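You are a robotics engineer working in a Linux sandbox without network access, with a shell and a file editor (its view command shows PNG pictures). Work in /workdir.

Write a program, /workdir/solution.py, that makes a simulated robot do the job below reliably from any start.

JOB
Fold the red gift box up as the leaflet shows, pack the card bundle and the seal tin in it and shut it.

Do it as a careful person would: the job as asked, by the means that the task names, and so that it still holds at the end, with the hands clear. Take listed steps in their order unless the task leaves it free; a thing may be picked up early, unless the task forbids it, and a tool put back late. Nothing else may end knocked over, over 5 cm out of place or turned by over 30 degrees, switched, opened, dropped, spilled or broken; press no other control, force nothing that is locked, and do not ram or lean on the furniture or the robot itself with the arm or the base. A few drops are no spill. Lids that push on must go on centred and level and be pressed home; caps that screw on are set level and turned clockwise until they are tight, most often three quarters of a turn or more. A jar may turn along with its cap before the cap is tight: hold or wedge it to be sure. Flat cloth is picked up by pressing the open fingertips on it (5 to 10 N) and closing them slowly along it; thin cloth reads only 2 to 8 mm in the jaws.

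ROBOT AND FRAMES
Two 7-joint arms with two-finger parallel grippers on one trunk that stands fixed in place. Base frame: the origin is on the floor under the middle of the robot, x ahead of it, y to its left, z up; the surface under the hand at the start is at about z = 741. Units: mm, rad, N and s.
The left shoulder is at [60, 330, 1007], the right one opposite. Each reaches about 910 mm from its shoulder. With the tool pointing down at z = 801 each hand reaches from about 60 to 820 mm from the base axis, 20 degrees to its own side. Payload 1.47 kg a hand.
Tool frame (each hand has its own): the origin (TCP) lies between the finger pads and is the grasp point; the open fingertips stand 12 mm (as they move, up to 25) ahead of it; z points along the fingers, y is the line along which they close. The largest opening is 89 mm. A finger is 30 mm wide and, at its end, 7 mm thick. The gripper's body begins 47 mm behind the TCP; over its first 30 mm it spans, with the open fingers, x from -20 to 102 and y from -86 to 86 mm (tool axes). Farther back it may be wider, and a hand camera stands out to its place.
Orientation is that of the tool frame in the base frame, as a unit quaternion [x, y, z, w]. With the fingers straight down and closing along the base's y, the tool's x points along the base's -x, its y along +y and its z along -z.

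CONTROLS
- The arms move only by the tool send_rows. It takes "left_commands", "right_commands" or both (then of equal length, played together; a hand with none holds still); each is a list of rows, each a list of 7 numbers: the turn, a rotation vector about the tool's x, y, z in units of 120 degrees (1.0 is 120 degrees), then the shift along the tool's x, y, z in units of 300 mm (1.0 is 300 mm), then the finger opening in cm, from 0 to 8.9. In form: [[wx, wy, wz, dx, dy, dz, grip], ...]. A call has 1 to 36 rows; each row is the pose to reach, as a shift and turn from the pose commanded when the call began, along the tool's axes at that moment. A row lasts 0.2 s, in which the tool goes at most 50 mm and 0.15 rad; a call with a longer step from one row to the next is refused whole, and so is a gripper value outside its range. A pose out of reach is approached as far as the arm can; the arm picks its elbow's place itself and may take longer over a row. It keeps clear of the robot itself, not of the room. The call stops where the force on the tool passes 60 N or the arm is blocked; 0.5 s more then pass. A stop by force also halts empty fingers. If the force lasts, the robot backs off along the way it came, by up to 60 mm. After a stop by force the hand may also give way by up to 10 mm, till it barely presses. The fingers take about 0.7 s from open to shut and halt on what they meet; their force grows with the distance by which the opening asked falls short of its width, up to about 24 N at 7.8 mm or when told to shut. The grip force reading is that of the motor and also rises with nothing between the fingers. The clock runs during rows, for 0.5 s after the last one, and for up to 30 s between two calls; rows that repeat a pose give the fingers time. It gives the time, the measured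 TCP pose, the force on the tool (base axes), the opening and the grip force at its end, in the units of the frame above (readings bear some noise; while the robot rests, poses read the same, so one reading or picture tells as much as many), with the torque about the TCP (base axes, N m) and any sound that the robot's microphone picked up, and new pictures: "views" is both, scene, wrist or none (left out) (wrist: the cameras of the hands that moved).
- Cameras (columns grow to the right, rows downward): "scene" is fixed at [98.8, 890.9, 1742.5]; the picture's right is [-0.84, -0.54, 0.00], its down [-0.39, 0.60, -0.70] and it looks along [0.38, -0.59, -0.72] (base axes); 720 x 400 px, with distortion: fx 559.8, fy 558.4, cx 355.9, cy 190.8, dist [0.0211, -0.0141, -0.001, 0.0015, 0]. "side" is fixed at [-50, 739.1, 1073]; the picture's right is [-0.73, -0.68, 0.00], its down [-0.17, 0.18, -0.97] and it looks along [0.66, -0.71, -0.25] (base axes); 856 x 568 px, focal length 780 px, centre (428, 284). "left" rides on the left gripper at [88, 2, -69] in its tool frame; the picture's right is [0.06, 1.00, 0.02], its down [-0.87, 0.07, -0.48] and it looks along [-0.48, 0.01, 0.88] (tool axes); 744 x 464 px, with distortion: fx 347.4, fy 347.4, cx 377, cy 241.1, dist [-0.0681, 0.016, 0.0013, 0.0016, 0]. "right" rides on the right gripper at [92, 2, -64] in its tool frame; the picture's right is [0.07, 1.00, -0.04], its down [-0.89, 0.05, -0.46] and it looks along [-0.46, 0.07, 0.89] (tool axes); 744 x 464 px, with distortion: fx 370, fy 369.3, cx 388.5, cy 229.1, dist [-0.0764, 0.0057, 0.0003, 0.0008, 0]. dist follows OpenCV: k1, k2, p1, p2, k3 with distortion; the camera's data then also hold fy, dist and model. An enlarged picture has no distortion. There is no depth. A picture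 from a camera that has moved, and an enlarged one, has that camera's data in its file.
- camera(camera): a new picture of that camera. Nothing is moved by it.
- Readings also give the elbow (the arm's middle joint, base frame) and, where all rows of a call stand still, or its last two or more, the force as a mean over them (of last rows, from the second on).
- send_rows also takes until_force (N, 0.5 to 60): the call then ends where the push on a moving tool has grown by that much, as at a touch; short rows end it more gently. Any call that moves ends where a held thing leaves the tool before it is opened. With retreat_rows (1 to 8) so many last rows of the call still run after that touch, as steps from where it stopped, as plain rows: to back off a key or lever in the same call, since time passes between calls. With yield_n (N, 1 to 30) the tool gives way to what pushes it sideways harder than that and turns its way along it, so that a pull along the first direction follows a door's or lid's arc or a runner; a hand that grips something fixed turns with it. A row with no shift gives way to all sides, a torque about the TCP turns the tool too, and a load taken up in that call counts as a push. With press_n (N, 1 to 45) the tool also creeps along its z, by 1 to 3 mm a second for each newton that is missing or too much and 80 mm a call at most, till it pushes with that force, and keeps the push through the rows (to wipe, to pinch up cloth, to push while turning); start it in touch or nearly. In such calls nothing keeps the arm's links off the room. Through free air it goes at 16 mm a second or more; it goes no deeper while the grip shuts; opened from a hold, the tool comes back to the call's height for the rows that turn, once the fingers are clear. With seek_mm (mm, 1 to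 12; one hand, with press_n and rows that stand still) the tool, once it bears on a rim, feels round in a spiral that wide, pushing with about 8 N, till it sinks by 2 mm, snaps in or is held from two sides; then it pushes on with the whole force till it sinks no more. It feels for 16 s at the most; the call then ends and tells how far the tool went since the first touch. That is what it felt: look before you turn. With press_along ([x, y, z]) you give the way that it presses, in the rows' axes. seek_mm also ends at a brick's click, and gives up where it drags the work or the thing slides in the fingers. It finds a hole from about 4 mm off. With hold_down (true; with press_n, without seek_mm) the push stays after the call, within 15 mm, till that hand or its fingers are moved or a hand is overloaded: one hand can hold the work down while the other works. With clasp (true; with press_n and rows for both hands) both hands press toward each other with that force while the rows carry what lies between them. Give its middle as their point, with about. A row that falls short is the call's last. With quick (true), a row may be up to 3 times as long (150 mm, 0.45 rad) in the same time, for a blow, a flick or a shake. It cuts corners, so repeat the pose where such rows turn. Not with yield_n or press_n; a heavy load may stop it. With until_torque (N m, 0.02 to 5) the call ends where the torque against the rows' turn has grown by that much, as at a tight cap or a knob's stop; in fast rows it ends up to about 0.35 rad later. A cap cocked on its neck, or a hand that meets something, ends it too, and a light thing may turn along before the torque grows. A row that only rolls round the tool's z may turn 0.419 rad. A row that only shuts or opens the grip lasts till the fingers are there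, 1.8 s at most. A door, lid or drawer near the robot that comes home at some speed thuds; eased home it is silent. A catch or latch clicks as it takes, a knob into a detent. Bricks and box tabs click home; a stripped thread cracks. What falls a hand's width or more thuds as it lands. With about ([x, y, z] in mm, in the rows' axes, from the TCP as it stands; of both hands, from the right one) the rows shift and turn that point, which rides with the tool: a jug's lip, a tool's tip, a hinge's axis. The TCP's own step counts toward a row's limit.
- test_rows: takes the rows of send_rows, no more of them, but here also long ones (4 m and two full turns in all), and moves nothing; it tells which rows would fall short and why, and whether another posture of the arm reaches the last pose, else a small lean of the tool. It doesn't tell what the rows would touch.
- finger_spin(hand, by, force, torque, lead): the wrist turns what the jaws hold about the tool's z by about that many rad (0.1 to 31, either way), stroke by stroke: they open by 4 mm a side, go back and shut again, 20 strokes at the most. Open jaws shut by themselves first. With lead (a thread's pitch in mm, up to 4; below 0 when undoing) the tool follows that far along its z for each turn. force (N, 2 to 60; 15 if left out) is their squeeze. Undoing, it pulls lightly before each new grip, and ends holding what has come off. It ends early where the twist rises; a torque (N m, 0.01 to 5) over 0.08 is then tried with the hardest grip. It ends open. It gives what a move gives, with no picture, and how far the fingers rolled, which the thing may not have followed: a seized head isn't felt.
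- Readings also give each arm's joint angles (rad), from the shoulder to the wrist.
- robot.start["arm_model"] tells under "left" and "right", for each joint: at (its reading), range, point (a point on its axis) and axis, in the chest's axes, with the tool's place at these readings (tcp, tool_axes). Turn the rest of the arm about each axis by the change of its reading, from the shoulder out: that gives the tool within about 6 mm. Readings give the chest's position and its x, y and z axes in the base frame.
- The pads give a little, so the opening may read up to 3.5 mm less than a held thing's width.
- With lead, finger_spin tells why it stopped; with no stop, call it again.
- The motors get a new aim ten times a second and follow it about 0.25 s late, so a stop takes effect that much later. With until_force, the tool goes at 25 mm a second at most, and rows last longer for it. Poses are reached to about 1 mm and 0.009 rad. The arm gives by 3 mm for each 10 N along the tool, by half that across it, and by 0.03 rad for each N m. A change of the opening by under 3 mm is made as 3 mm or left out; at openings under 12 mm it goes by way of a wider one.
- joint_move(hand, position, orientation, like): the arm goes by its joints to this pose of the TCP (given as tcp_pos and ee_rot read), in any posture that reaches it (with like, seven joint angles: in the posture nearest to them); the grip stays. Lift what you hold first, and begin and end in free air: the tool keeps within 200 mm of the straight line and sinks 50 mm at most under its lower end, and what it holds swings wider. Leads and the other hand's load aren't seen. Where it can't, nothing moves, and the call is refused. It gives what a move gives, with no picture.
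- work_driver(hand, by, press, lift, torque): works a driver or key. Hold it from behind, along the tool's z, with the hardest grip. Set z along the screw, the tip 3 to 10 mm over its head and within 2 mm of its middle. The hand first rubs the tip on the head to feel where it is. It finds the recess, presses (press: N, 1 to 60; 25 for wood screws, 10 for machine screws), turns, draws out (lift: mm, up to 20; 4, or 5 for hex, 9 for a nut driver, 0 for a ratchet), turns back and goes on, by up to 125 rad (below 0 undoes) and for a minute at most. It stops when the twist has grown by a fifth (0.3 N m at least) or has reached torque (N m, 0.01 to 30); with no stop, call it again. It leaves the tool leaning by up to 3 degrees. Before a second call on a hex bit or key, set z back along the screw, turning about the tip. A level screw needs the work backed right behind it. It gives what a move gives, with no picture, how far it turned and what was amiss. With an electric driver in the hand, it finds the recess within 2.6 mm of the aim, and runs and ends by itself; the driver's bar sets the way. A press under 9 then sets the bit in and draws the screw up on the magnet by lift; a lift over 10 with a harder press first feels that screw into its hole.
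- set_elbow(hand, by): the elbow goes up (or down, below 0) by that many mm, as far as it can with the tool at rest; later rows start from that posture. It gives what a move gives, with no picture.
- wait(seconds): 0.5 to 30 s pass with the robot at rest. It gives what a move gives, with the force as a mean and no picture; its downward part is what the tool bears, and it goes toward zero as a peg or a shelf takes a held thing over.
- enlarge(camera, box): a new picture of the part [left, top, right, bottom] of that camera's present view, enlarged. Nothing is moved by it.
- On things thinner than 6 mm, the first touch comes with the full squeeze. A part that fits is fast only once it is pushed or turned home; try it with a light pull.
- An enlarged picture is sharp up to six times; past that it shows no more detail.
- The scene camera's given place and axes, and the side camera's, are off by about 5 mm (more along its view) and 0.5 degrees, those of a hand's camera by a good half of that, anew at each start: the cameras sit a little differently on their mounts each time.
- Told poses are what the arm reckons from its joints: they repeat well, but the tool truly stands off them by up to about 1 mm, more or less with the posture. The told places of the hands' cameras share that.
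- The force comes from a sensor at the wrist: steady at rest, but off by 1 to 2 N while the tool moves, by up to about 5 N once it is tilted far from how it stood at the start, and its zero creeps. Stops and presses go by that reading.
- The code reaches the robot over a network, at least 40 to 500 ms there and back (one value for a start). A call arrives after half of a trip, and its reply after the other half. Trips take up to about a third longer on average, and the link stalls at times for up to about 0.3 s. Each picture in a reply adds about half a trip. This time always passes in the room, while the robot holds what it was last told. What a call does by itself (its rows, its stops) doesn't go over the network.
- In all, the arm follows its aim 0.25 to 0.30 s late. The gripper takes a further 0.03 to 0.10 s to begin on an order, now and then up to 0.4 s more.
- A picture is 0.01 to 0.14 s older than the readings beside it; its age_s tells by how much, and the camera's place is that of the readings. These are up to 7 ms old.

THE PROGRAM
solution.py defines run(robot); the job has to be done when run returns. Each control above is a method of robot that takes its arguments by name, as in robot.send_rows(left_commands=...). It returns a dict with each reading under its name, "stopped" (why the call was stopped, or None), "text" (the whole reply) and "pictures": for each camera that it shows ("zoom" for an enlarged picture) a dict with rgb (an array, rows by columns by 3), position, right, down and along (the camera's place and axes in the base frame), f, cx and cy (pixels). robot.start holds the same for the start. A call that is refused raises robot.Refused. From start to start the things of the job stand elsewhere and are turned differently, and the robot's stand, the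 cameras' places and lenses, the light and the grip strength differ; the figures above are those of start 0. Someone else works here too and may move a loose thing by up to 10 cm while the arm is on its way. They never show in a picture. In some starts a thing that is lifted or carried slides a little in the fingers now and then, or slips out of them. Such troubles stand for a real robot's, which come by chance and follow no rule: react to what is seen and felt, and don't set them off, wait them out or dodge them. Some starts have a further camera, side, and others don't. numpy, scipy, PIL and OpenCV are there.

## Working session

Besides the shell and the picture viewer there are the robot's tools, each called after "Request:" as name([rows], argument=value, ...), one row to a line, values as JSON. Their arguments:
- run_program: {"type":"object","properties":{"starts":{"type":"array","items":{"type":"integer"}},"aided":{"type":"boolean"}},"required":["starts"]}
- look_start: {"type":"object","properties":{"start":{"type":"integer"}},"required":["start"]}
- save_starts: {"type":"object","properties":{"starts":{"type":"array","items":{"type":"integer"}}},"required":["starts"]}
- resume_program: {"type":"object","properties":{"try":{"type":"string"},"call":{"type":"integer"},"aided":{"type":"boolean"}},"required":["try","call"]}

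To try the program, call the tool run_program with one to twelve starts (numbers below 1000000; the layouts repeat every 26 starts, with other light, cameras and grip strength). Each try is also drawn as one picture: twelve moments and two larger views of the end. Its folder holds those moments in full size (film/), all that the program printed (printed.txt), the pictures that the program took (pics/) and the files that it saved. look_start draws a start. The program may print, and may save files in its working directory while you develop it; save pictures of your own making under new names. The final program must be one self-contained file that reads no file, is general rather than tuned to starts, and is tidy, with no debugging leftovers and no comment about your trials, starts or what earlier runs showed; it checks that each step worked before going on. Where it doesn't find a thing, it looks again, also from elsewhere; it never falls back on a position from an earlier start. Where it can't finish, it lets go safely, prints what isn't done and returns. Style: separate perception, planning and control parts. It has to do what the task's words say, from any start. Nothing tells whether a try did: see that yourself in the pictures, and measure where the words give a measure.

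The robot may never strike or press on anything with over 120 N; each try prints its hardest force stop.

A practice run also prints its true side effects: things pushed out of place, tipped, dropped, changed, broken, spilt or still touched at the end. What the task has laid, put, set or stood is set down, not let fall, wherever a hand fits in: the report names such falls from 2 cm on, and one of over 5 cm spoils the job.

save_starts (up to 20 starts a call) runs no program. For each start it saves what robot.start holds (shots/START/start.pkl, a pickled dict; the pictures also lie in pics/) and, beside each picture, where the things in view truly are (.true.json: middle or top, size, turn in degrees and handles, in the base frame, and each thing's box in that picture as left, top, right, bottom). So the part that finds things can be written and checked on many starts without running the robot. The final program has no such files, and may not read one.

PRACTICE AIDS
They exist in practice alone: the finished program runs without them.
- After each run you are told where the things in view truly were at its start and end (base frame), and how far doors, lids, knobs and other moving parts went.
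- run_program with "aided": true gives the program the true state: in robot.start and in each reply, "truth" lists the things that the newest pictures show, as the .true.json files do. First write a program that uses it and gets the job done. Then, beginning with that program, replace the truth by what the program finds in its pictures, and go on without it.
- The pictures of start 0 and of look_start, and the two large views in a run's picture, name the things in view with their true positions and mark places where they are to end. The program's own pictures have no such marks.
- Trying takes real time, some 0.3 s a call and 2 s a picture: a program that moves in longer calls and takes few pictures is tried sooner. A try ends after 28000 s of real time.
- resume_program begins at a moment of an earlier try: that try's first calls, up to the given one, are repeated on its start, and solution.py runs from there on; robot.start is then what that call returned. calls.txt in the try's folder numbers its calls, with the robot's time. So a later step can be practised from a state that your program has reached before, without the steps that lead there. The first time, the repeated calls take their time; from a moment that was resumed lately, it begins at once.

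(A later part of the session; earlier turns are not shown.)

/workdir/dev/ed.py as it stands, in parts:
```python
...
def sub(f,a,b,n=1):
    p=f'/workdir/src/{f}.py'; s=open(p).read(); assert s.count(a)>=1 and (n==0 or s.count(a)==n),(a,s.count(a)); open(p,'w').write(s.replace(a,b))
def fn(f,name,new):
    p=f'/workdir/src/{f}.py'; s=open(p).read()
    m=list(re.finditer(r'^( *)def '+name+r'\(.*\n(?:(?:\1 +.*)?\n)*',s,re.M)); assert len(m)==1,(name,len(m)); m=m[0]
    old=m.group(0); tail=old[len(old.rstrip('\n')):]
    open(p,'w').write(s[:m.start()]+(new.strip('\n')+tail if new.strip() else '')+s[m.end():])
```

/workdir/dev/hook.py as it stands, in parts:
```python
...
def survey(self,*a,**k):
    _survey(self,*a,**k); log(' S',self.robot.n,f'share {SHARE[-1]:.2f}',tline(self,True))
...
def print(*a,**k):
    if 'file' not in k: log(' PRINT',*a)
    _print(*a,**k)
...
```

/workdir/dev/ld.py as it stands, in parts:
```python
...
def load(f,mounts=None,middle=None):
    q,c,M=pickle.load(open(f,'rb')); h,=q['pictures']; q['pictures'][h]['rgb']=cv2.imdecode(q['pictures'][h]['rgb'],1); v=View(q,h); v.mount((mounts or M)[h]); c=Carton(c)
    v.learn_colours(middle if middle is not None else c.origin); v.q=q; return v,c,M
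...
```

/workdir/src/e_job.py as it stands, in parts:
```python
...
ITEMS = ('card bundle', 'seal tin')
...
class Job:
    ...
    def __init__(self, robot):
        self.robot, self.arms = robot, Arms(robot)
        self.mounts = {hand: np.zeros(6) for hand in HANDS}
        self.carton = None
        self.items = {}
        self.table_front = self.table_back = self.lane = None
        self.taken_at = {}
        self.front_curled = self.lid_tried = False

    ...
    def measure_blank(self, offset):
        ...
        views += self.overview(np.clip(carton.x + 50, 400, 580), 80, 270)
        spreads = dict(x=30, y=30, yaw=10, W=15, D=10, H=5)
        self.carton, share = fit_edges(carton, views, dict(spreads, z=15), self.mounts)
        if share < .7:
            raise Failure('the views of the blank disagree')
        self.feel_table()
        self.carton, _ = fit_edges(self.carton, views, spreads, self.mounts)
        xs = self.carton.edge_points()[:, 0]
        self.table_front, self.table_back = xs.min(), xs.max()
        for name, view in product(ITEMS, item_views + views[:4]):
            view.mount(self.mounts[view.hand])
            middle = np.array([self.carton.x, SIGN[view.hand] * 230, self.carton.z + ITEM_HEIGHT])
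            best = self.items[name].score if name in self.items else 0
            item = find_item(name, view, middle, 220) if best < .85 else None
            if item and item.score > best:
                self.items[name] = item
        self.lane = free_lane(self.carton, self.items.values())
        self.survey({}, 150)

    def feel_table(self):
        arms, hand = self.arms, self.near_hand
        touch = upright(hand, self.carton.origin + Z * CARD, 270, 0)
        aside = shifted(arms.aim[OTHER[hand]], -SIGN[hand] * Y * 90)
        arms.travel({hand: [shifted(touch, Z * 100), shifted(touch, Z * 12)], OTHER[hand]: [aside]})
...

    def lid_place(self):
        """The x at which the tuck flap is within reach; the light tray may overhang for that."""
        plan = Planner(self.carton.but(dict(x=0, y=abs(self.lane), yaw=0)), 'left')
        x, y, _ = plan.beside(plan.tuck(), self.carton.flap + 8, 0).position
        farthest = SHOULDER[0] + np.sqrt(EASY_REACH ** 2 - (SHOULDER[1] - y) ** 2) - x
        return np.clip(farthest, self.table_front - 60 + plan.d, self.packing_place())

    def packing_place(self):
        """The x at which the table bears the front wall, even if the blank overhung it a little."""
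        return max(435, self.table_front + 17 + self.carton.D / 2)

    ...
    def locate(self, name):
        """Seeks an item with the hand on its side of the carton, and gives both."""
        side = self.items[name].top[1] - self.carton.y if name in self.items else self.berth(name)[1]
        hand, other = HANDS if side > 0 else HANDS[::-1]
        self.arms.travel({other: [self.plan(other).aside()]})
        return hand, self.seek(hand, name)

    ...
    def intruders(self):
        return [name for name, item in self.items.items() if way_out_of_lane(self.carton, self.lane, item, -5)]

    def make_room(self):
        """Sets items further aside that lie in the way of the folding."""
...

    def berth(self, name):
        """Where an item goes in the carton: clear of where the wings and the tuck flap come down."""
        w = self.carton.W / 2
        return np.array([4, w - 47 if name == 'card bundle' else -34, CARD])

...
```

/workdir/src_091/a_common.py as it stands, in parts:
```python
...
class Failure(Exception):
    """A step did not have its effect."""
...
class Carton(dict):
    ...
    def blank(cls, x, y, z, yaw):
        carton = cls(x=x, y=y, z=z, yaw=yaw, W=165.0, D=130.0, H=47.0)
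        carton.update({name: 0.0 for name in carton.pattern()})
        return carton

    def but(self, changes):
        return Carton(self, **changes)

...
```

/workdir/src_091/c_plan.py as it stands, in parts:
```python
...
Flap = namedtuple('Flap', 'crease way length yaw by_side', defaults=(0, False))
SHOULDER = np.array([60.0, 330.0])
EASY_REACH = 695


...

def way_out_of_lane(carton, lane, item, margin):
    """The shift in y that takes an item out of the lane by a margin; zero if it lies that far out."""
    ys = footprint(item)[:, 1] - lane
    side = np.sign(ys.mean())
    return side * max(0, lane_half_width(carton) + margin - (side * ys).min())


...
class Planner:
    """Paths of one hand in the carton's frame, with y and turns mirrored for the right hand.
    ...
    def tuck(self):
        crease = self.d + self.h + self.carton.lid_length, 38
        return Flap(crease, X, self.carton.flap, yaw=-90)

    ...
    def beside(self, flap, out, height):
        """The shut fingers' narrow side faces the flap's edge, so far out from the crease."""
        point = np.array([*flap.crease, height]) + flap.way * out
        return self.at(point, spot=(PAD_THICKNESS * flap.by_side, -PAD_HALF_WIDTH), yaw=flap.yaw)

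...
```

```bash
cd /workdir && cat src/a_common.py src/d_control.py
```

```text
"""Folds a roll-end gift box from its flat blank, packs a card bundle and a tin, and shuts it.

Parts: geometry, the carton's model, perception, planning, control, and the job's steps.
Lengths are in mm, forces in N and angles in degrees. The carton's frame has its origin on the
table under the middle of the bottom panel, x toward the lid, y to the left and z up.
"""
import re
from collections import namedtuple
from contextlib import suppress
from functools import partial
from itertools import product

import cv2
import numpy as np
from scipy.optimize import least_squares
from scipy.spatial.transform import Rotation

# ---------------------------------------------------------------------------- geometry

X, Y, Z = np.eye(3)
HANDS = ('left', 'right')
SIGN = {'left': 1, 'right': -1}
OTHER = {'left': 'right', 'right': 'left'}
DOWN = np.diag([-1.0, 1.0, -1.0])
PAD_HALF_WIDTH = 15.3
PAD_THICKNESS = 5.8
ROUGH_TABLE_HEIGHT = 741.0


class Failure(Exception):
    """A step did not have its effect."""


def turn(axis, degrees):
    return cv2.Rodrigues(np.asarray(axis, float) * np.radians(degrees))[0]


def cos_sin(degrees):
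    return np.cos(np.radians(degrees)), np.sin(np.radians(degrees))


def wrap(degrees, period=360):
    return (degrees + period / 2) % period - period / 2


def tip_length(opening):
    """How far the fingertips stand ahead of the TCP; the jaws swing on 55 mm links."""
    return np.sqrt(55 ** 2 - (opening / 2 - 9.04) ** 2) - 29.74


def hand_blocks(opening):
    """Blocks that hold the hand, as (low, high) corners in the tool frame; its camera is last."""
    half, blocks = opening / 2, []
    for k in (1, -1):
        blocks += [((-18, k * (half - 3), 2), (18, k * (half + 15), -50)),
                   ((-20, k * (half - 6), -46), (20, k * (half + 48), -80))]
    blocks += [((-42, -55, -70), (42, 55, -330)), ((-60, -26, -80), (108, 26, -148))]
    return np.sort(blocks, 1) + Z * tip_length(opening)


# ---------------------------------------------------------------------------- the carton

CARD = 3.0
RIM = 6.9


class Carton(dict):
    """Pose, sizes and crease angles (under the panels' names) of the carton."""

    __getattr__ = dict.__getitem__

    @classmethod
    def blank(cls, x, y, z, yaw):
        carton = cls(x=x, y=y, z=z, yaw=yaw, W=165.0, D=130.0, H=47.0)
        carton.update({name: 0.0 for name in carton.pattern()})
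        return carton

    def but(self, changes):
        return Carton(self, **changes)

    def moved(self, shift):
        return self.but(dict(zip('xyz', self.origin + shift)))

    @property
    def origin(self):
        return np.array([self.x, self.y, self.z])

    @property
    def axes(self):
        return turn(Z, self.yaw)

    @property
    def lid_length(self):
        return self.D - 3 * CARD

    @property
    def flap(self):
        """Height of the lid's wings and of its tuck flap."""
        return self.H - 8.3

    def to_base(self, points):
        return self.origin + np.asarray(points, float) @ self.axes.T

    def from_base(self, points):
        return (np.asarray(points, float) - self.origin) @ self.axes

    def pattern(self):
        """For each panel: its parent, a point on its crease, its way out and its flat outline."""
        w, d, h = self.W / 2, self.D / 2, self.H
        rim, hem = -d - h - RIM, -d - 2 * h - RIM + 2.3
        lid, tuck = d + h, d + h + self.lid_length
        post = d - CARD

        def both(*half):
            return [*half, *[(x, -y) for x, y in half[::-1]]]

        panels = {
            'bottom': (None, (0, 0), X, both((-d, w), (d, w))),
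            'front wall': ('bottom', (-d, 0), -X, both((-d - h, w + 1.5), (-d, w + 1.5))),
            'wall top': ('front wall', (-d - h, 0), -X, both((rim, w - 2.6), (-d - h, w - 2.6))),
            'inner wall': ('wall top', (rim, 0), -X, both(
                (hem, .35 * w), (hem - CARD, .36 * w), (hem - CARD, .75 * w), (hem, .76 * w),
                (hem, w - 5.4), (rim, w - 2.6))),
            'back wall': ('bottom', (d, 0), X, both((d, w), (lid, w))),
            'lid': ('back wall', (lid, 0), X, both((lid, w - 4.5), (tuck, w - 4.5))),
            'lid flap': ('lid', (tuck, 0), X, both((tuck, w - 9.2), (tuck + self.flap, w - 20.5))),
        }
        for hand, k in SIGN.items():
            side, top, out = f'{hand} side', w + h, w - 4.5
            outlines = {
                side: ('bottom', (0, w), Y * k, [(-post, w), (-post, top), (post, top), (post, w)]),
                f'{hand} lid wing': ('lid', (0, out), Y * k, [
                    (lid + 5, out), (lid + 11, out + .33 * self.flap),
                    (lid + 21, out + .6 * self.flap), (lid + .27 * self.D, out + .82 * self.flap),
                    (lid + .39 * self.D, out + self.flap), (tuck - 24, out + self.flap),
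                    (tuck - 7, out)])}
            for end, e, length in (('front', -1, .364 * self.W), ('back', 1, h + 6.5)):
                outlines[f'{hand} {end} ear'] = (side, (e * post, 0), X * e, [
                    (e * post, w + 3), (e * post, top - 2), (e * (post + .65 * length), top - 2),
                    (e * (post + length), top - 12), (e * (post + length), w + 3)])
            for name, (parent, (x, y), way, outline) in outlines.items():
                panels[name] = (parent, (x, k * y), way, [(x, k * y) for x, y in outline])
        return panels

    def panels(self):
        """For each panel: its corners at mid-thickness and its normal, in the base frame."""
        frames, result = {None: (self.axes, self.origin + Z * CARD / 2)}, {}
        for name, (parent, crease, way, outline) in self.pattern().items():
            axes, shift = frames[parent]
            folded = axes @ turn((way[1], -way[0], 0), self[name]) if self[name] else axes
            frames[name] = folded, shift + (axes - folded)[:, :2] @ crease
            result[name] = np.array(outline) @ folded[:, :2].T + frames[name][1], folded[:, 2]
        return result

    def edge_points(self):
        """Points along all edges and creases, in the base frame."""
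        return np.vstack([np.linspace(corners, np.roll(corners, 1, 0), 16).reshape(-1, 3)
                          for corners, _ in self.panels().values()])


# ---------------------------------------------------------------------------- control

ROWS_PER_CALL = 36
TURN_PER_ROW = 8.0
JOINT_GIVE = 1e-6 * np.array([.82, .82, 1.23, 1.23, 1.23, 1.54, 1.54])
TOOL_GIVE = np.array([.16, .16, .28])
WRIST_GIVE = 16e-6
USUAL_POSTURE = [.9, 0, -.4, 2.05, 0, 1.2]


def heading_of(hand, axes):
    """The tool's turn about the vertical, on the branch that the wrist can reach."""
    turned = axes @ DOWN
    angle = np.degrees(np.arctan2(turned[1, 0] - turned[0, 1], turned[0, 0] + turned[1, 1]))
    return SIGN[hand] * ((SIGN[hand] * angle + 40) % 360 - 40)


class Leg:
    """The way of one hand from one pose to the next."""

    def __init__(self, hand, start, end):
        self.start, self.end = start, end
        self.spin = heading_of(hand, end.axes) - heading_of(hand, start.axes)
        rest = (turn(Z, self.spin) @ start.axes).T @ end.axes
        self.tilt = np.degrees(Rotation.from_matrix(rest).as_rotvec())

    def rows_needed(self, step):
        return max(np.linalg.norm(self.end.position - self.start.position) / step,
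                   (abs(self.spin) + np.linalg.norm(self.tilt)) / TURN_PER_ROW, 1)

    def pose(self, share):
        return Pose(self.start.position * (1 - share) + self.end.position * share,
                    turn(Z, self.spin * share) @ self.start.axes @ turn(self.tilt, share), self.end.opening)


class Arms:
    """Moves the hands along absolute poses, and keeps the newest readings."""

    def __init__(self, robot):
        self.robot, self.reply = robot, robot.start
        self.aim = {hand: self.measured(hand) for hand in HANDS}
        self.clicks = 0
        self.zero = {hand: np.zeros(3) for hand in HANDS}

    def measured(self, hand):
        return Pose(np.array(self.reply[f'{hand}_tcp_pos'], float),
                    Rotation.from_quat(self.reply[f'{hand}_ee_rot']).as_matrix(),
                    float(np.clip(self.reply[f'{hand}_width'], 0, 89)))

    def force(self, hand):
        reading = self.reply.get(f'{hand}_mean force', self.reply[f'{hand}_contact_force'])
        return np.array(reading, float) - self.zero[hand]

    def at_rest(self, hand):
        """The aim at which the hand stays where it is and presses on nothing."""
        return self.measured(hand)._replace(opening=self.aim[hand].opening)

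    def is_holding(self, hand):
        return self.measured(hand).opening > self.aim[hand].opening + 3.5

    def wait(self, seconds):
        self.reply = self.robot.wait(seconds=seconds)

    def move(self, paths, step=40, **options):
        """Plays the hands' lists of poses together. Tells whether a touch (until_force) ended it."""
        rows = self._rows({hand: [*path, path[-1]] for hand, path in paths.items()}, step)
        for _ in range(30):
            if not any(rows.values()):
                return False
            self._send({hand: poses[:ROWS_PER_CALL] for hand, poses in rows.items()}, options)
            reason, short = self.reply['stopped'], re.search(r'out of reach\D*(\d+)', self.reply['text'])
            if reason:
                meant, self.aim = self.aim, {hand: self.at_rest(hand) for hand in HANDS}
                if 'as much as was asked' in reason:
                    return True
                if 'left the tool' not in reason:
                    raise Failure(f'a move was {reason}')
                # Open fingers that come off the card end the call like a lost grip, and unload both hands.
                done = next((int(word) for word in reason.split() if word.isdigit()), 1) - 1
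                rows = self._rows({hand: rows[hand][min(done, len(rows[hand]) - 1):] if hand in rows
                                   else [meant[hand]] for hand in HANDS}, max(step, 20))
            elif short:
                # A row that falls short ends the call; the later rows may well be within reach.
                self.aim.update({hand: self.at_rest(hand) for hand in rows})
                rows = self._rows({hand: poses[max(int(short[1]), 2):] for hand, poses in rows.items()}, 45)
            else:
                self.aim.update({hand: poses[:ROWS_PER_CALL][-1] for hand, poses in rows.items()})
                rows = {hand: poses[ROWS_PER_CALL:] for hand, poses in rows.items()}
        raise Failure('a move kept being stopped')

    def travel(self, paths, step=45, **options):
        """A move that ends in free air, where aims and force zeros are set right."""
        self.move(paths, step, **options)
        for hand in paths:
            aim, now = self.aim[hand], self.at_rest(hand)
            if np.linalg.norm(now.position - aim.position) > .8:
                aim = aim._replace(position=now.position)
            if np.abs(now.axes - aim.axes).max() > .008:
                aim = aim._replace(axes=now.axes)
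            self.aim[hand] = aim
            self.zero[hand] += self.force(hand)

    def is_flipped(self, hand):
        """Near the trunk the shoulder may flip into a posture that cannot reach far."""
        swivel, tilt = self.reply[f'{hand}_joint angles'][:2]
        return abs(swivel) > 1.5 and tilt < 0

    def is_wound(self, hand):
        """The wrist is so far round that it could not turn the hand through all its headings."""
        return self.reply[f'{hand}_joint angles'][6] > 0 and abs(heading_of(hand, self.aim[hand].axes)) < 60

    def take_usual_posture(self, hand, pose):
        wrist = np.radians(SIGN[hand] * heading_of(hand, pose.axes)) - 2.6
        try:
            self.reply = self.robot.joint_move(
                hand=hand, position=pose.position.tolist(), like=[*USUAL_POSTURE, float(wrist)],
                orientation=Rotation.from_matrix(pose.axes).as_quat().tolist())
        except self.robot.Refused as refusal:
            print(f'The {hand} arm keeps its posture: {refusal}')
        self.aim[hand] = self.at_rest(hand)

    def _rows(self, paths, step):
        rows = {hand: [self.aim[hand]] for hand in paths}
        for i in range(max(map(len, paths.values()))):
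            legs = {hand: Leg(hand, rows[hand][-1], path[min(i, len(path) - 1)]) for hand, path in paths.items()}
            count = int(np.ceil(max(leg.rows_needed(step) for leg in legs.values())))
            for hand, leg in legs.items():
                rows[hand] += [leg.pose((n + 1) / count) for n in range(count)]
        return {hand: poses[1:] for hand, poses in rows.items()}

    def _send(self, rows, options):
        commands = {}
        for hand, poses in rows.items():
            start = self.aim[hand]
            commands[f'{hand}_commands'] = [np.concatenate([
                Rotation.from_matrix(start.axes.T @ pose.axes).as_rotvec() / np.radians(120),
                (pose.position - start.position) @ start.axes / 300,
                [np.clip(pose.opening, 0, 89) / 10]]).tolist() for pose in poses]
        try:
            self.reply = self.robot.send_rows(**commands, **options)
        except self.robot.Refused as refusal:
            raise Failure(f'a move was refused: {refusal}')
        self.clicks += str(self.reply.get('heard')).count('click')

    def _jacobian(self, hand):
        model = self.robot.start['arm_model'][hand]
        axes, shift, joints = np.eye(3), np.zeros(3), []
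        for axis, point, at, now in zip(model['axis'], model['point'], model['at'],
                                        self.reply[f'{hand}_joint angles']):
            joints.append((axes @ axis, axes @ point + shift))
            turned = axes @ turn(axis, np.degrees(now - at))
            axes, shift = turned, shift + (axes - turned) @ point
        tcp = axes @ model['tcp'] + shift
        return np.array([[*np.cross(axis, tcp - point), *axis] for axis, point in joints]).T

    def pushing(self, hand, pose, push):
        """The aim at which the springy arm stands in the pose while its fingertips exert a push."""
        moment = np.cross(pose.axes[:, 2] * tip_length(pose.opening), push)
        jacobian = self._jacobian(hand)
        give = jacobian * JOINT_GIVE @ jacobian.T @ np.concatenate([push, moment])
        return Pose(pose.position + give[:3] + pose.axes @ (TOOL_GIVE * (push @ pose.axes)),
                    Rotation.from_rotvec(give[3:] + WRIST_GIVE * moment).as_matrix() @ pose.axes, pose.opening)

    def feel(self, hand, pose, span=4):
        """How far above the pose the fingertips come to bear, or None if not within the span."""
        for height in np.arange(span - 8, -span - 5, -4):
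            self.move({hand: [shifted(pose, Z * height)]}, step=4)
            if self.force(hand)[2] > 2:
                return self.measured(hand).position[2] - pose.position[2]
        return None
```

```bash
cd /workdir && cat dev/build.py dev/k.sh dev/ed.py; ls runs | tail -30; ls shots | head -50
```

```text
import sys,glob,argparse
p=argparse.ArgumentParser(); p.add_argument('--run'); p.add_argument('--first',type=int,default=0); p.add_argument('--last',type=int,default=99); p.add_argument('--watch',default=''); p.add_argument('--state',type=int); p.add_argument('--extra'); p.add_argument('--split',default=''); p.add_argument('--strict',type=int,default=1); p.add_argument('--final',action='store_true'); a=p.parse_args()
s=''.join(open(f).read() for f in sorted(glob.glob('/workdir/src/*.py')))
if not a.final:
    st=None
    if a.run:
        d=glob.glob(f'/workdir/runs/{a.run}*')[0]; st=eval(open(f'{d}/state{a.state or a.first}.txt').read()); print('resume',d.split('/')[-1],st['call'])
    s+=f"\nSTATE={st!r}\nCALL0={st['call'] if st else 0}\nFIRST={a.first}\nLAST={a.last}\nSTRICT={a.strict}\nSPLIT={ {w.split(':')[0]:int(w.split(':')[1]) for w in a.split.split(',') if w}!r}\nWATCH={[w for w in a.watch.split(',') if w]!r}\n"+open('/workdir/dev/hook.py').read()
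if a.extra: s+=open(a.extra).read()
compile(s,'s','exec'); open('/workdir/solution.py','w').write(s)
#!/bin/bash
# k.sh RUN: only the unusual events
for d in /workdir/runs/$1*; do echo "### $(basename $d) $(grep dims $d/log.txt | cut -c8-32) minshare $(grep -o 'share [0-9.]*' $d/log.txt | cut -c7- | sort | head -1) prises $(grep -c '> .*prise+14' $d/log.txt) rim $(grep -c 'lock_front+14' $d/log.txt)"; grep -E '^==|^  ! |PRINT|RETRY|EXC|END|^ bring' $d/log.txt | grep -v 'as much as was asked\|heard: click' | sed 's/hand out of reach, approached as far as the arm can//' | awk '/^==/{s=$2;next}/^ bring/{printf "[%s%s] ",s,$0;next}{print s": "substr($0,1,130)}'; done
import re
def sub(f,a,b,n=1):
    p=f'/workdir/src/{f}.py'; s=open(p).read(); assert s.count(a)>=1 and (n==0 or s.count(a)==n),(a,s.count(a)); open(p,'w').write(s.replace(a,b))
def fn(f,name,new):
    p=f'/workdir/src/{f}.py'; s=open(p).read()
    m=list(re.finditer(r'^( *)def '+name+r'\(.*\n(?:(?:\1 +.*)?\n)*',s,re.M)); assert len(m)==1,(name,len(m)); m=m[0]
    old=m.group(0); tail=old[len(old.rstrip('\n')):]
    open(p,'w').write(s[:m.start()]+(new.strip('\n')+tail if new.strip() else '')+s[m.end():])
084_start266
085_start266
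086_start145
087_start523
087_start524
087_start527
087_start530
087_start531
087_start533
087_start534
087_start535
087_start542
087_start544
088_start542
089_start542
090_start542
091_start780
091_start781
091_start782
091_start783
091_start785
091_start786
091_start788
091_start789
091_start796
091_start799
091_start801
091_start802
092_start801
094_start785
0
1
10
11
12
13
14
145
16
17
18
19
2
20
21
22
23
24
25
26
263
27
28
29
3
30
31
32
33
34
35
36
37
38
4
5
54
55
59
6
61
62
63
64
7
8
9
```

```bash
cd /workdir && ls shots/21 shots/21/pics && python -c "
import json
print(json.dumps(json.load(open('shots/21/pics/000_scene.true.json')),indent=0)[:3000])
" 2>&1 | tr '\n' ' '; echo; cat runs/091_start801/state14.txt | cut -c1-1500
```

```text
shots/21:
pics
start.pkl

shots/21/pics:
000_left.json
000_left.png
000_left.true.json
000_right.json
000_right.png
000_right.true.json
000_scene.json
000_scene.png
000_scene.true.json
000_side.json
000_side.png
000_side.true.json
{ "time_s": 0.0, "things": [ { "name": "red gift box", "centre": [ 368.0, -90.0, 743.0 ], "size": [ 152.0, 134.0, 3.0 ], "yaw": -81.0, "tilt": 0, "foot_top_z": [ 741.0, 744.0 ], "box": [ 356, 169, 436, 233 ] }, { "name": "card bundle", "centre": [ 373.0, 167.0, 750.0 ], "size": [ 88.0, 49.0, 18.0 ], "yaw": 124.0, "tilt": 0, "foot_top_z": [ 741.0, 759.0 ], "box": [ 358, 286, 415, 348 ] }, { "name": "red gift box inside", "top": [ 370.0, -90.0, 744.0 ], "size": [ 126.0, 97.0 ], "yaw": -81.0 }, { "name": "seal tin", "centre": [ 411.0, -312.0, 750.0 ], "size": [ 54.0, 54.0, 17.0 ], "yaw": -117.0, "tilt": 0, "foot_top_z": [ 741.0, 758.0 ], "box": [ 365, 110, 391, 132 ] }, { "name": "red gift box left back ear", "centre": [ 441.0, 23.0, 743.0 ], "handles": [ [ 462.0, 17.0, 743.0 ] ], "moves": "turns", "axis":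 [ 0.16, -0.99, 0.0 ], "pivot": [ 415.0, 19.0, 743.0 ], "now": 0.0, "shut_open": [ 90.0, 0.0 ], "box": [ 334, 233, 366, 254 ] }, { "name": "red gift box left lid wing", "centre": [ 530.0, 26.0, 743.0 ], "handles": [ [ 540.0, 42.0, 743.0 ] ], "moves": "turns", "axis": [ 0.99, 0.16, 0.0 ], "pivot": [ 530.0, 9.0, 743.0 ], "now": 0.0, "shut_open": [ 90.0, 0.0 ], "box": [ 271, 233, 333, 254 ] }, { "name": "red gift box left side", "centre": [ 352.0, 8.0, 743.0 ], "moves": "turns", "axis": [ 0.99, 0.16, 0.0 ], "pivot": [ 356.0, -15.0, 743.0 ], "now": -0.0, "shut_open": [ 90.0, 0.0 ], "box": [ 364, 228, 439, 254 ] }, { "name": "red gift box back wall", "centre": [ 458.0, -75.0, 743.0 ], "moves": "turns", "axis": [ 0.16, -0.99, 0.0 ], "pivot": [ 434.0, -79.0, 743.0 ], "now": -0.0, "shut_open": [ 90.0, 0.0 ], "box": [ 333, 173, 363, 235 ] }, { "name": "red gift box lid", "centre": [ 542.0, -62.0, 743.0 ], "moves": "turns", "axis": [ 0.16, -0.99, 0.0 ], "pivot": [ 480.0, -72.0, 743.0 ], "now": 0.0, "shut_open": [ 90.0, 0.0 ], "box": [ 267, 176, 336, 237 ] }, { "name": "red gift box lid flap", "centre": [ 621.0, -49.0, 743.0 ], "handles": [ [ 633.0, -47.0, 743.0 ] ], "moves": "turns", "axis": [ 0.16, -0.99, 0.0 ], "pivot": [ 603.0, -52.0, 743.0 ], "now": 0.0, "shut_open": [ 90.0, 0.0 ], "box": [ 246, 181, 269, 235 ] }, { "name": "red gift box left front ear", "centre": [ 262.0, -7.0, 743.0 ], "handles": [ [ 242.0, -19.0, 743.0 ] ], "moves": "turns", "axis": [ -0.16, 0.99, 0.0 ], "pivot": [ 289.0, -2.0, 743.0 ], "now": -0.0, "shut_open": [ 90.0, 0.0 ], "box": [ 434, 227, 469, 248 ] }, { "name": "red gift box right lid wing", "centre": [ 559.0, -149.0, 743.0 ], "handles": [ [ 573.0, -160.0, 743.0 ] ], "moves": "turns", "axis": [ -0.99, -0.16, 0.0 ], "pivot": [ 553.0, -132.0, 743.0 ],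 "now": 0.0, "shut_open": [ 90.0, 0.0 ], "box": [ 273, 164, 317, 179 ] }, { "name": "red gift box right back ear", "centre": [ 473.0, -174.0, 743.0 ], "handles": [ [ 492.0, -167.0, 743.0 ] ], "moves": "turns", "axis": [ 0.16, -0.99, 0.0 ], "pivot": [ 447.0, -179.0, 743.0 ], "now": 0.0, "shut_open": [ 90.0, 0.0 ], "box": [ 342, 158, 357, 173 ] }, { "name": "red gift box front wall",  cat: runs/091_start801/state14.txt: No such file or directory
```

```bash
cd /workdir && cat > /tmp/lay.py <<'E'
import json,glob,os,numpy as np
rows={}
for d in glob.glob('shots/*'):
    s=int(os.path.basename(d)); th={}
    for f in glob.glob(d+'/pics/*.true.json'):
        for t in json.load(open(f))['things']: th[t['name']]=t
    b=th['red gift box']; fl=th.get('red gift box lid flap')
    oth=[(n,[round(v) for v in t.get('centre',t.get('top'))],[round(v) for v in t.get('size',[])]) for n,t in th.items() if not n.startswith('red gift') and n not in('card bundle','seal tin') and t.get('centre',t.get('top'))]
    rows.setdefault(s%26,[]).append((s,b['centre'][:2],b['size'][:2],b['yaw'],fl['handles'][0][:2] if fl else None,oth))
for k in sorted(rows):
    for r in sorted(rows[k]): print(k,*r)
E
python /tmp/lay.py | cut -c1-330
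```

```text
0 0 [456.0, 4.0] [176.0, 140.0] -108.0 None []
0 26 [456.0, 4.0] [176.0, 140.0] -108.0 None []
1 1 [486.0, -21.0] [177.0, 117.0] -74.0 None []
1 27 [486.0, -21.0] [177.0, 117.0] -74.0 None []
2 2 [489.0, -80.0] [163.0, 126.0] -44.0 None []
2 28 [489.0, -80.0] [163.0, 126.0] -44.0 [666.0, 100.0] []
2 54 [489.0, -80.0] [163.0, 126.0] -44.0 None []
3 3 [579.0, 41.0] [157.0, 130.0] -118.0 None []
3 29 [579.0, 41.0] [157.0, 130.0] -118.0 None [('stamp cleaner bottle', [790, 474, 845], [99, 52, 225])]
3 55 [579.0, 41.0] [157.0, 130.0] -118.0 None []
3 263 [579.0, 40.0] [157.0, 130.0] -118.0 None []
4 4 [460.0, -79.0] [176.0, 133.0] -94.0 None []
4 30 [460.0, -79.0] [176.0, 133.0] -94.0 None []
5 5 [469.0, -49.0] [177.0, 128.0] -85.0 None [('stamp cleaner bottle', [425, 435, 850], [99, 52, 225])]
5 31 [469.0, -49.0] [177.0, 128.0] -85.0 None [('stamp cleaner bottle', [425, 435, 850], [99, 52, 225])]
6 6 [453.0, 1.0] [170.0, 132.0] -100.0 None []
6 32 [453.0, 1.0] [170.0, 132.0] -100.0 None []
7 7 [516.0, -67.0] [167.0, 130.0] -110.0 None [('stamp cleaner bottle', [711, 351, 858], [99, 52, 225])]
7 33 [516.0, -67.0] [167.0, 130.0] -110.0 None [('stamp cleaner bottle', [711, 351, 858], [99, 52, 225])]
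7 59 [516.0, -67.0] [167.0, 130.0] -110.0 None [('stamp cleaner bottle', [711, 351, 858], [99, 52, 225])]
8 8 [483.0, 6.0] [158.0, 124.0] -88.0 None []
8 34 [483.0, 6.0] [158.0, 124.0] -88.0 None []
9 9 [446.0, 96.0] [173.0, 125.0] -92.0 None []
9 35 [446.0, 96.0] [173.0, 125.0] -92.0 None []
9 61 [446.0, 96.0] [173.0, 125.0] -92.0 None []
10 10 [508.0, -7.0] [151.0, 130.0] -108.0 None []
10 36 [508.0, -7.0] [151.0, 130.0] -108.0 None []
10 62 [508.0, -7.0] [151.0, 130.0] -108.0 None []
11 11 [431.0, -42.0] [162.0, 132.0] -79.0 None [('stamp cleaner bottle', [416, 426, 845], [99, 52, 225])]
11 37 [431.0, -42.0] [162.0, 132.0] -79.0 None [('stamp cleaner bottle', [416, 426, 845], [99, 52, 225])]
11 63 [431.0, -42.0] [162.0, 132.0] -79.0 [687.0, 9.0] [('stamp cleaner bottle', [416, 426, 845], [99, 52, 225])]
12 12 [495.0, -60.0] [149.0, 124.0] -73.0 None []
12 38 [495.0, -60.0] [149.0, 124.0] -73.0 [734.0, 12.0] []
12 64 [495.0, -60.0] [149.0, 124.0] -73.0 None []
13 13 [406.0, 21.0] [170.0, 137.0] -102.0 [681.0, -35.0] [('stamp cleaner bottle', [360, -464, 847], [99, 52, 225])]
14 14 [560.0, -3.0] [180.0, 129.0] -108.0 None [('stamp cleaner bottle', [538, 480, 858], [99, 52, 225])]
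15 145 [570.0, 34.0] [163.0, 136.0] -80.0 None [('stamp cleaner bottle', [686, -504, 862], [99, 52, 225])]
16 16 [554.0, -48.0] [153.0, 134.0] -124.0 None [('stamp cleaner bottle', [683, 451, 848], [99, 52, 225])]
17 17 [469.0, 48.0] [149.0, 131.0] -73.0 None []
18 18 [434.0, 69.0] [177.0, 141.0] -69.0 None []
19 19 [423.0, -67.0] [173.0, 138.0] -89.0 None [('stamp cleaner bottle', [459, 421, 845], [99, 52, 225])]
20 20 [401.0, -31.0] [178.0, 141.0] -79.0 None []
21 21 [368.0, -90.0] [152.0, 134.0] -81.0 [633.0, -47.0] []
22 22 [546.0, 18.0] [178.0, 133.0] -93.0 None [('stamp cleaner bottle', [529, -476, 862], [99, 52, 225])]
23 23 [455.0, -50.0] [179.0, 130.0] -112.0 None [('stamp cleaner bottle', [627, 385, 844], [99, 52, 225])]
24 24 [417.0, -127.0] [155.0, 132.0] -124.0 [636.0, -274.0] []
25 25 [407.0, -152.0] [179.0, 123.0] -69.0 [646.0, -58.0] []
```

```bash
cd /workdir && python - <<'E'
import sys; sys.path.insert(0,'dev')
from ed import *
sub('c_plan','''SHOULDER = np.array([60.0, 330.0])
EASY_REACH = 695
''','')
fn('e_job','lid_place','''
    def lid_place(self):
        """The x at which a hand gets behind the tuck flap; the light tray may overhang for that."""
        plan = Planner(self.carton.but(dict(x=0, yaw=0)), 'left')
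        behind = plan.beside(plan.tuck(), self.carton.flap + 8, 0).position[0]
        return np.clip(self.reach - behind, self.table_front - 60 + plan.d, self.packing_place())
''')
sub('e_job','self.table_front = self.table_back = self.lane = None','self.table_front = self.table_back = self.reach = self.lane = None')
sub('e_job','''        self.table_front, self.table_back = xs.min(), xs.max()
''','''        self.table_front, self.table_back = xs.min(), xs.max()
        self.reach = free_reach(self.table_back)
''')
sub('c_plan','''def way_out_of_lane(''','''def free_reach(blank_end):
    """The x up to which the fingers work; their camera juts out toward whatever stands behind the blank."""
    return np.clip(blank_end - 90, 660, 690)


def way_out_of_lane(''')
sub('e_job','''            self.survey({}, 150)
            for name in ITEMS:
                self.locate(name)
            self.make_room()
            raise Failure('something lay in the way of the fingers')
''','''            self.clear_way()
            raise Failure('something lay in the way of the hand')
''')
sub('e_job','''    def berth(self, name):''','''    def clear_way(self):
        """What a hand has met is either an item, which is set aside, or stands behind the carton."""
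        self.survey({}, 150)
        for name in ITEMS:
            self.locate(name)
        if self.intruders():
            self.make_room()
        else:
            self.reach -= 30

    def berth(self, name):''')
E
grep -n "SHOULDER\|EASY_REACH" src/*.py; cat dev/hook.py; python dev/build.py --strict 0
```

```text
# ======================= dev hooks
import pickle, sys, traceback, time as _time
np.set_printoptions(precision=1,suppress=True,linewidth=200)
LOG=open('log.txt','w'); DATA=[]
def log(*a): print(*a,file=LOG,flush=True)
def ab(n): return ''.join(w[0] for w in n.split())
def truth(r): return {t['name'].replace('red gift box ',''):t for t in r.get('truth',[])}
class Spy:
    def __init__(s,robot):
        s.r=robot; s.start=dict(robot.start); s.Refused=robot.Refused; s.n=CALL0; s.T={}; s.old={}; s.k=0
        if STATE: s.start['arm_model']=STATE['arm_model']
    def __getattr__(s,name):
        def f(**kw):
            s.n+=1; r=getattr(s.r,name)(**kw); J=s.job
            if name!='camera' and name!='enlarge': s.T={}
            s.T.update(truth(r))
            if name=='camera' and kw['camera'] in HANDS:
                h=kw['camera']; q={**J.arms.reply,**r}; p=dict(r['pictures'][h]); p['rgb']=cv2.imencode('.webp',p['rgb'],[cv2.IMWRITE_WEBP_QUALITY,101])[1]; q['pictures']={h:p}
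                pickle.dump((q,dict(J.carton or {}),dict(J.mounts)),open(f'c{s.n:03d}.pkl','wb'))
            return r
        return f
def tline(J,full=False):
    s=J.robot; T=s.T; c=J.carton; out=[]
    if 'red gift box' in T:
        b=T['red gift box']; out.append(f"box{np.array([c.x,c.y,c.yaw])} err{np.array([c.x-b['centre'][0],c.y-b['centre'][1],wrap(c.yaw-b['yaw']-90)])}"+(f" tilt{b['tilt']}" if b['tilt'] else ''))
    else: out.append(f"box{np.array([c.x,c.y,c.yaw])}")
    for n in c.pattern():
        if n in T and 'now' in T[n]:
            v=round(T[n]['now'])
            if abs(v-s.old.get(n,0))>2 or (full and abs(c[n]-v)>8 and abs(c[n]-s.old.get('e'+n,-99))>4): out.append(f"{ab(n)}={v}"+(f"({c[n]:.0f})" if full else '')); s.old[n]=v; s.old['e'+n]=c[n]
        elif full and not T and abs(c[n]-s.old.get(n,0))>4: out.append(f"{ab(n)}({c[n]:.0f})"); s.old[n]=c[n]
    return ' '.join(out)
def snap(J,tag):
    s=J.robot
    if 'cam' not in vars(s):
        try: s.camname='side'; s.cam=s.camera(camera='side')['pictures']['side']
        except Exception: s.camname='scene'; s.cam=s.camera(camera='scene')['pictures']['scene']
    cam=s.cam; d=J.carton.to_base((40,0,45))-cam['position']; z=d@cam['along']; u=cam['cx']+cam['f']*(d@cam['right'])/z; v=cam['cy']+cam['f']*(d@cam['down'])/z
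    H,W=cam['rgb'].shape[:2]; k=W/H; w=min(cam['f']*140/z,H/2-2); u=np.clip(u,k*w+1,W-k*w-1); v=np.clip(v,w+1,H-w-1)
    r=s.enlarge(camera=s.camname,box=[int(u-k*w),int(v-w),int(u+k*w),int(v+w)])
    cv2.imwrite(f'v{s.n:03d}_{tag}.jpg',r['pictures']['zoom']['rgb'][:,:,::-1]); log('  #',s.n,tline(J))
_move=Arms.move
def move(self,paths,step=40,**o):
    f=sys._getframe(1); free=f.f_code.co_name=='travel'
    while f.f_code.co_name in('travel','look_from','crease'): f=f.f_back
    tag=f'{f.f_code.co_name}+{f.f_lineno-f.f_code.co_firstlineno}'
    if tag in SPLIT and max(map(len,paths.values()))>SPLIT[tag]:
        k=SPLIT[tag]
        for i in range(0,max(map(len,paths.values())),k):
            _move(self,{h:p[i:i+k] or p[-1:] for h,p in paths.items()},step,**o); J=self.robot.job
            log('  >',self.robot.n,tag,i,*[f"{h[0]}{J.carton.from_base(self.measured(h).position+self.measured(h).axes[:,2]*tip_length(self.measured(h).opening))} F{self.force(h)} w{self.reply[h+'_width']:.0f}" for h in paths]); snap(J,tag)
        return False
    try: return _move(self,paths,step,**o)
    finally:
        J=self.robot.job; r=self.reply; c=J.carton
        DATA.append((tag,{h:tuple(p) for h,p in self.aim.items()},{k:v for k,v in r.items() if k not in('pictures','truth')}))
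        def tip(h):
            m=self.measured(h); p=m.position+m.axes[:,2]*tip_length(m.opening); return c.from_base(p) if c else p
        big=any(np.linalg.norm(self.force(h))>2.5 for h in paths)
        log('  .' if free and not big else '  >',self.robot.n,tag,*[f"{h[0]}{tip(h)} F{self.force(h)} w{r[h+'_width']:.0f}" for h in paths])
        if not free and any(tag.startswith(w) for w in WATCH): snap(J,tag)
Arms.move=move
_send=Arms._send
def send(self,rows,o):
    _send(self,rows,o)
    for l in self.reply['text'].split('\n'):
        if not l.startswith(('left_','right_','clock','chest','left joints','right joints','stops so far','hardest press')): log('  ~' if 'left the tool' in l else '  !',self.robot.n,l[:150].replace('; the commanded pose is now the measured one',''))
Arms._send=send
_survey=Job.survey
def survey(self,*a,**k):
    _survey(self,*a,**k); log(' S',self.robot.n,f'share {SHARE[-1]:.2f}',tline(self,True))
Job.survey=survey
SHARE=[]; _fe=fit_edges
def fit_edges(*a,**k):
    r=_fe(*a,**k); SHARE.append(r[1]); return r
_fi=find_item
def find_item(name,view,*a,**k):
    r=_fi(name,view,*a,**k); t=SPY.T.get(name)
    log('  i',name,r and (r.top,round(r.yaw),round(r.width,1).item(),round(float(r.score),2)),t and (t['centre'],t['yaw'],t['size'][1])); return r
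_bring=Job.bring_to
def bring_to(self,x):
    log(' bring',round(x),round(self.lane)); _bring(self,x)
Job.bring_to=bring_to
_print=print
def print(*a,**k):
    if 'file' not in k: log(' PRINT',*a)
    _print(*a,**k)
def run(robot):
    global SPY
    SPY=s=Spy(robot); J=s.job=Job(s); t0=_time.time(); ok=False; name='find'
    try:
        if STATE:
            J.carton=Carton(STATE['carton']); J.mounts={h:np.array(v) for h,v in STATE['mounts'].items()}
            J.items={k:Item(v[0],np.array(v[1]),*v[2:]) for k,v in STATE['items'].items() if v}
            J.lane=J.carton.y
            for k,v in STATE['rest'].items(): setattr(J,k,v)
        else:
            J.find_work(); log('  dims',np.array([J.carton[k] for k in 'WDHz']),s.T.get('red gift box',{}).get('size'),s.T.get('red gift box',{}).get('foot_top_z'))
        for i,step in enumerate(J.steps(),1):
            if i<FIRST: continue
            if i>LAST: break
            name=step.name
            log(f'== {i} {name} call {s.n} t {J.arms.reply["clock"]} real {_time.time()-t0:.0f}')
            open(f'state{i}.txt','w').write(repr(dict(call=s.n,carton={k:float(v) for k,v in J.carton.items()},mounts={h:v.tolist() for h,v in J.mounts.items()},items={k:v and [v[0],v[1].tolist(),*map(float,v[2:])] for k,v in J.items.items()},rest={k:float(v) for k,v in vars(J).items() if isinstance(v,(float,np.integer))},arm_model=s.start['arm_model'])))
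            count=[0]
            def act():
                count[0]+=1
                if count[0]>1:
                    log(' RETRY',name); snap(J,'retry')
                    if STRICT and count[0]>STRICT: raise RuntimeError('retry')
                try: step.action()
                except Failure as e:
                    snap(J,'failure')
                    if 'moved' in str(e): count[0]-=1
                    elif STRICT and count[0]>=STRICT: raise RuntimeError(str(e))
                    raise
            J.carry_out(step._replace(action=act))
        ok=True
    except Exception as e:
        log(' EXC',repr(e) if isinstance(e,(RuntimeError,Failure)) else traceback.format_exc())
    if J.carton: snap(J,'end')
    log('END',ok,name,'t',J.arms.reply['clock'],f'real {_time.time()-t0:.0f}'); _print('END',ok,name); pickle.dump(DATA,open('data.pkl','wb'))
```

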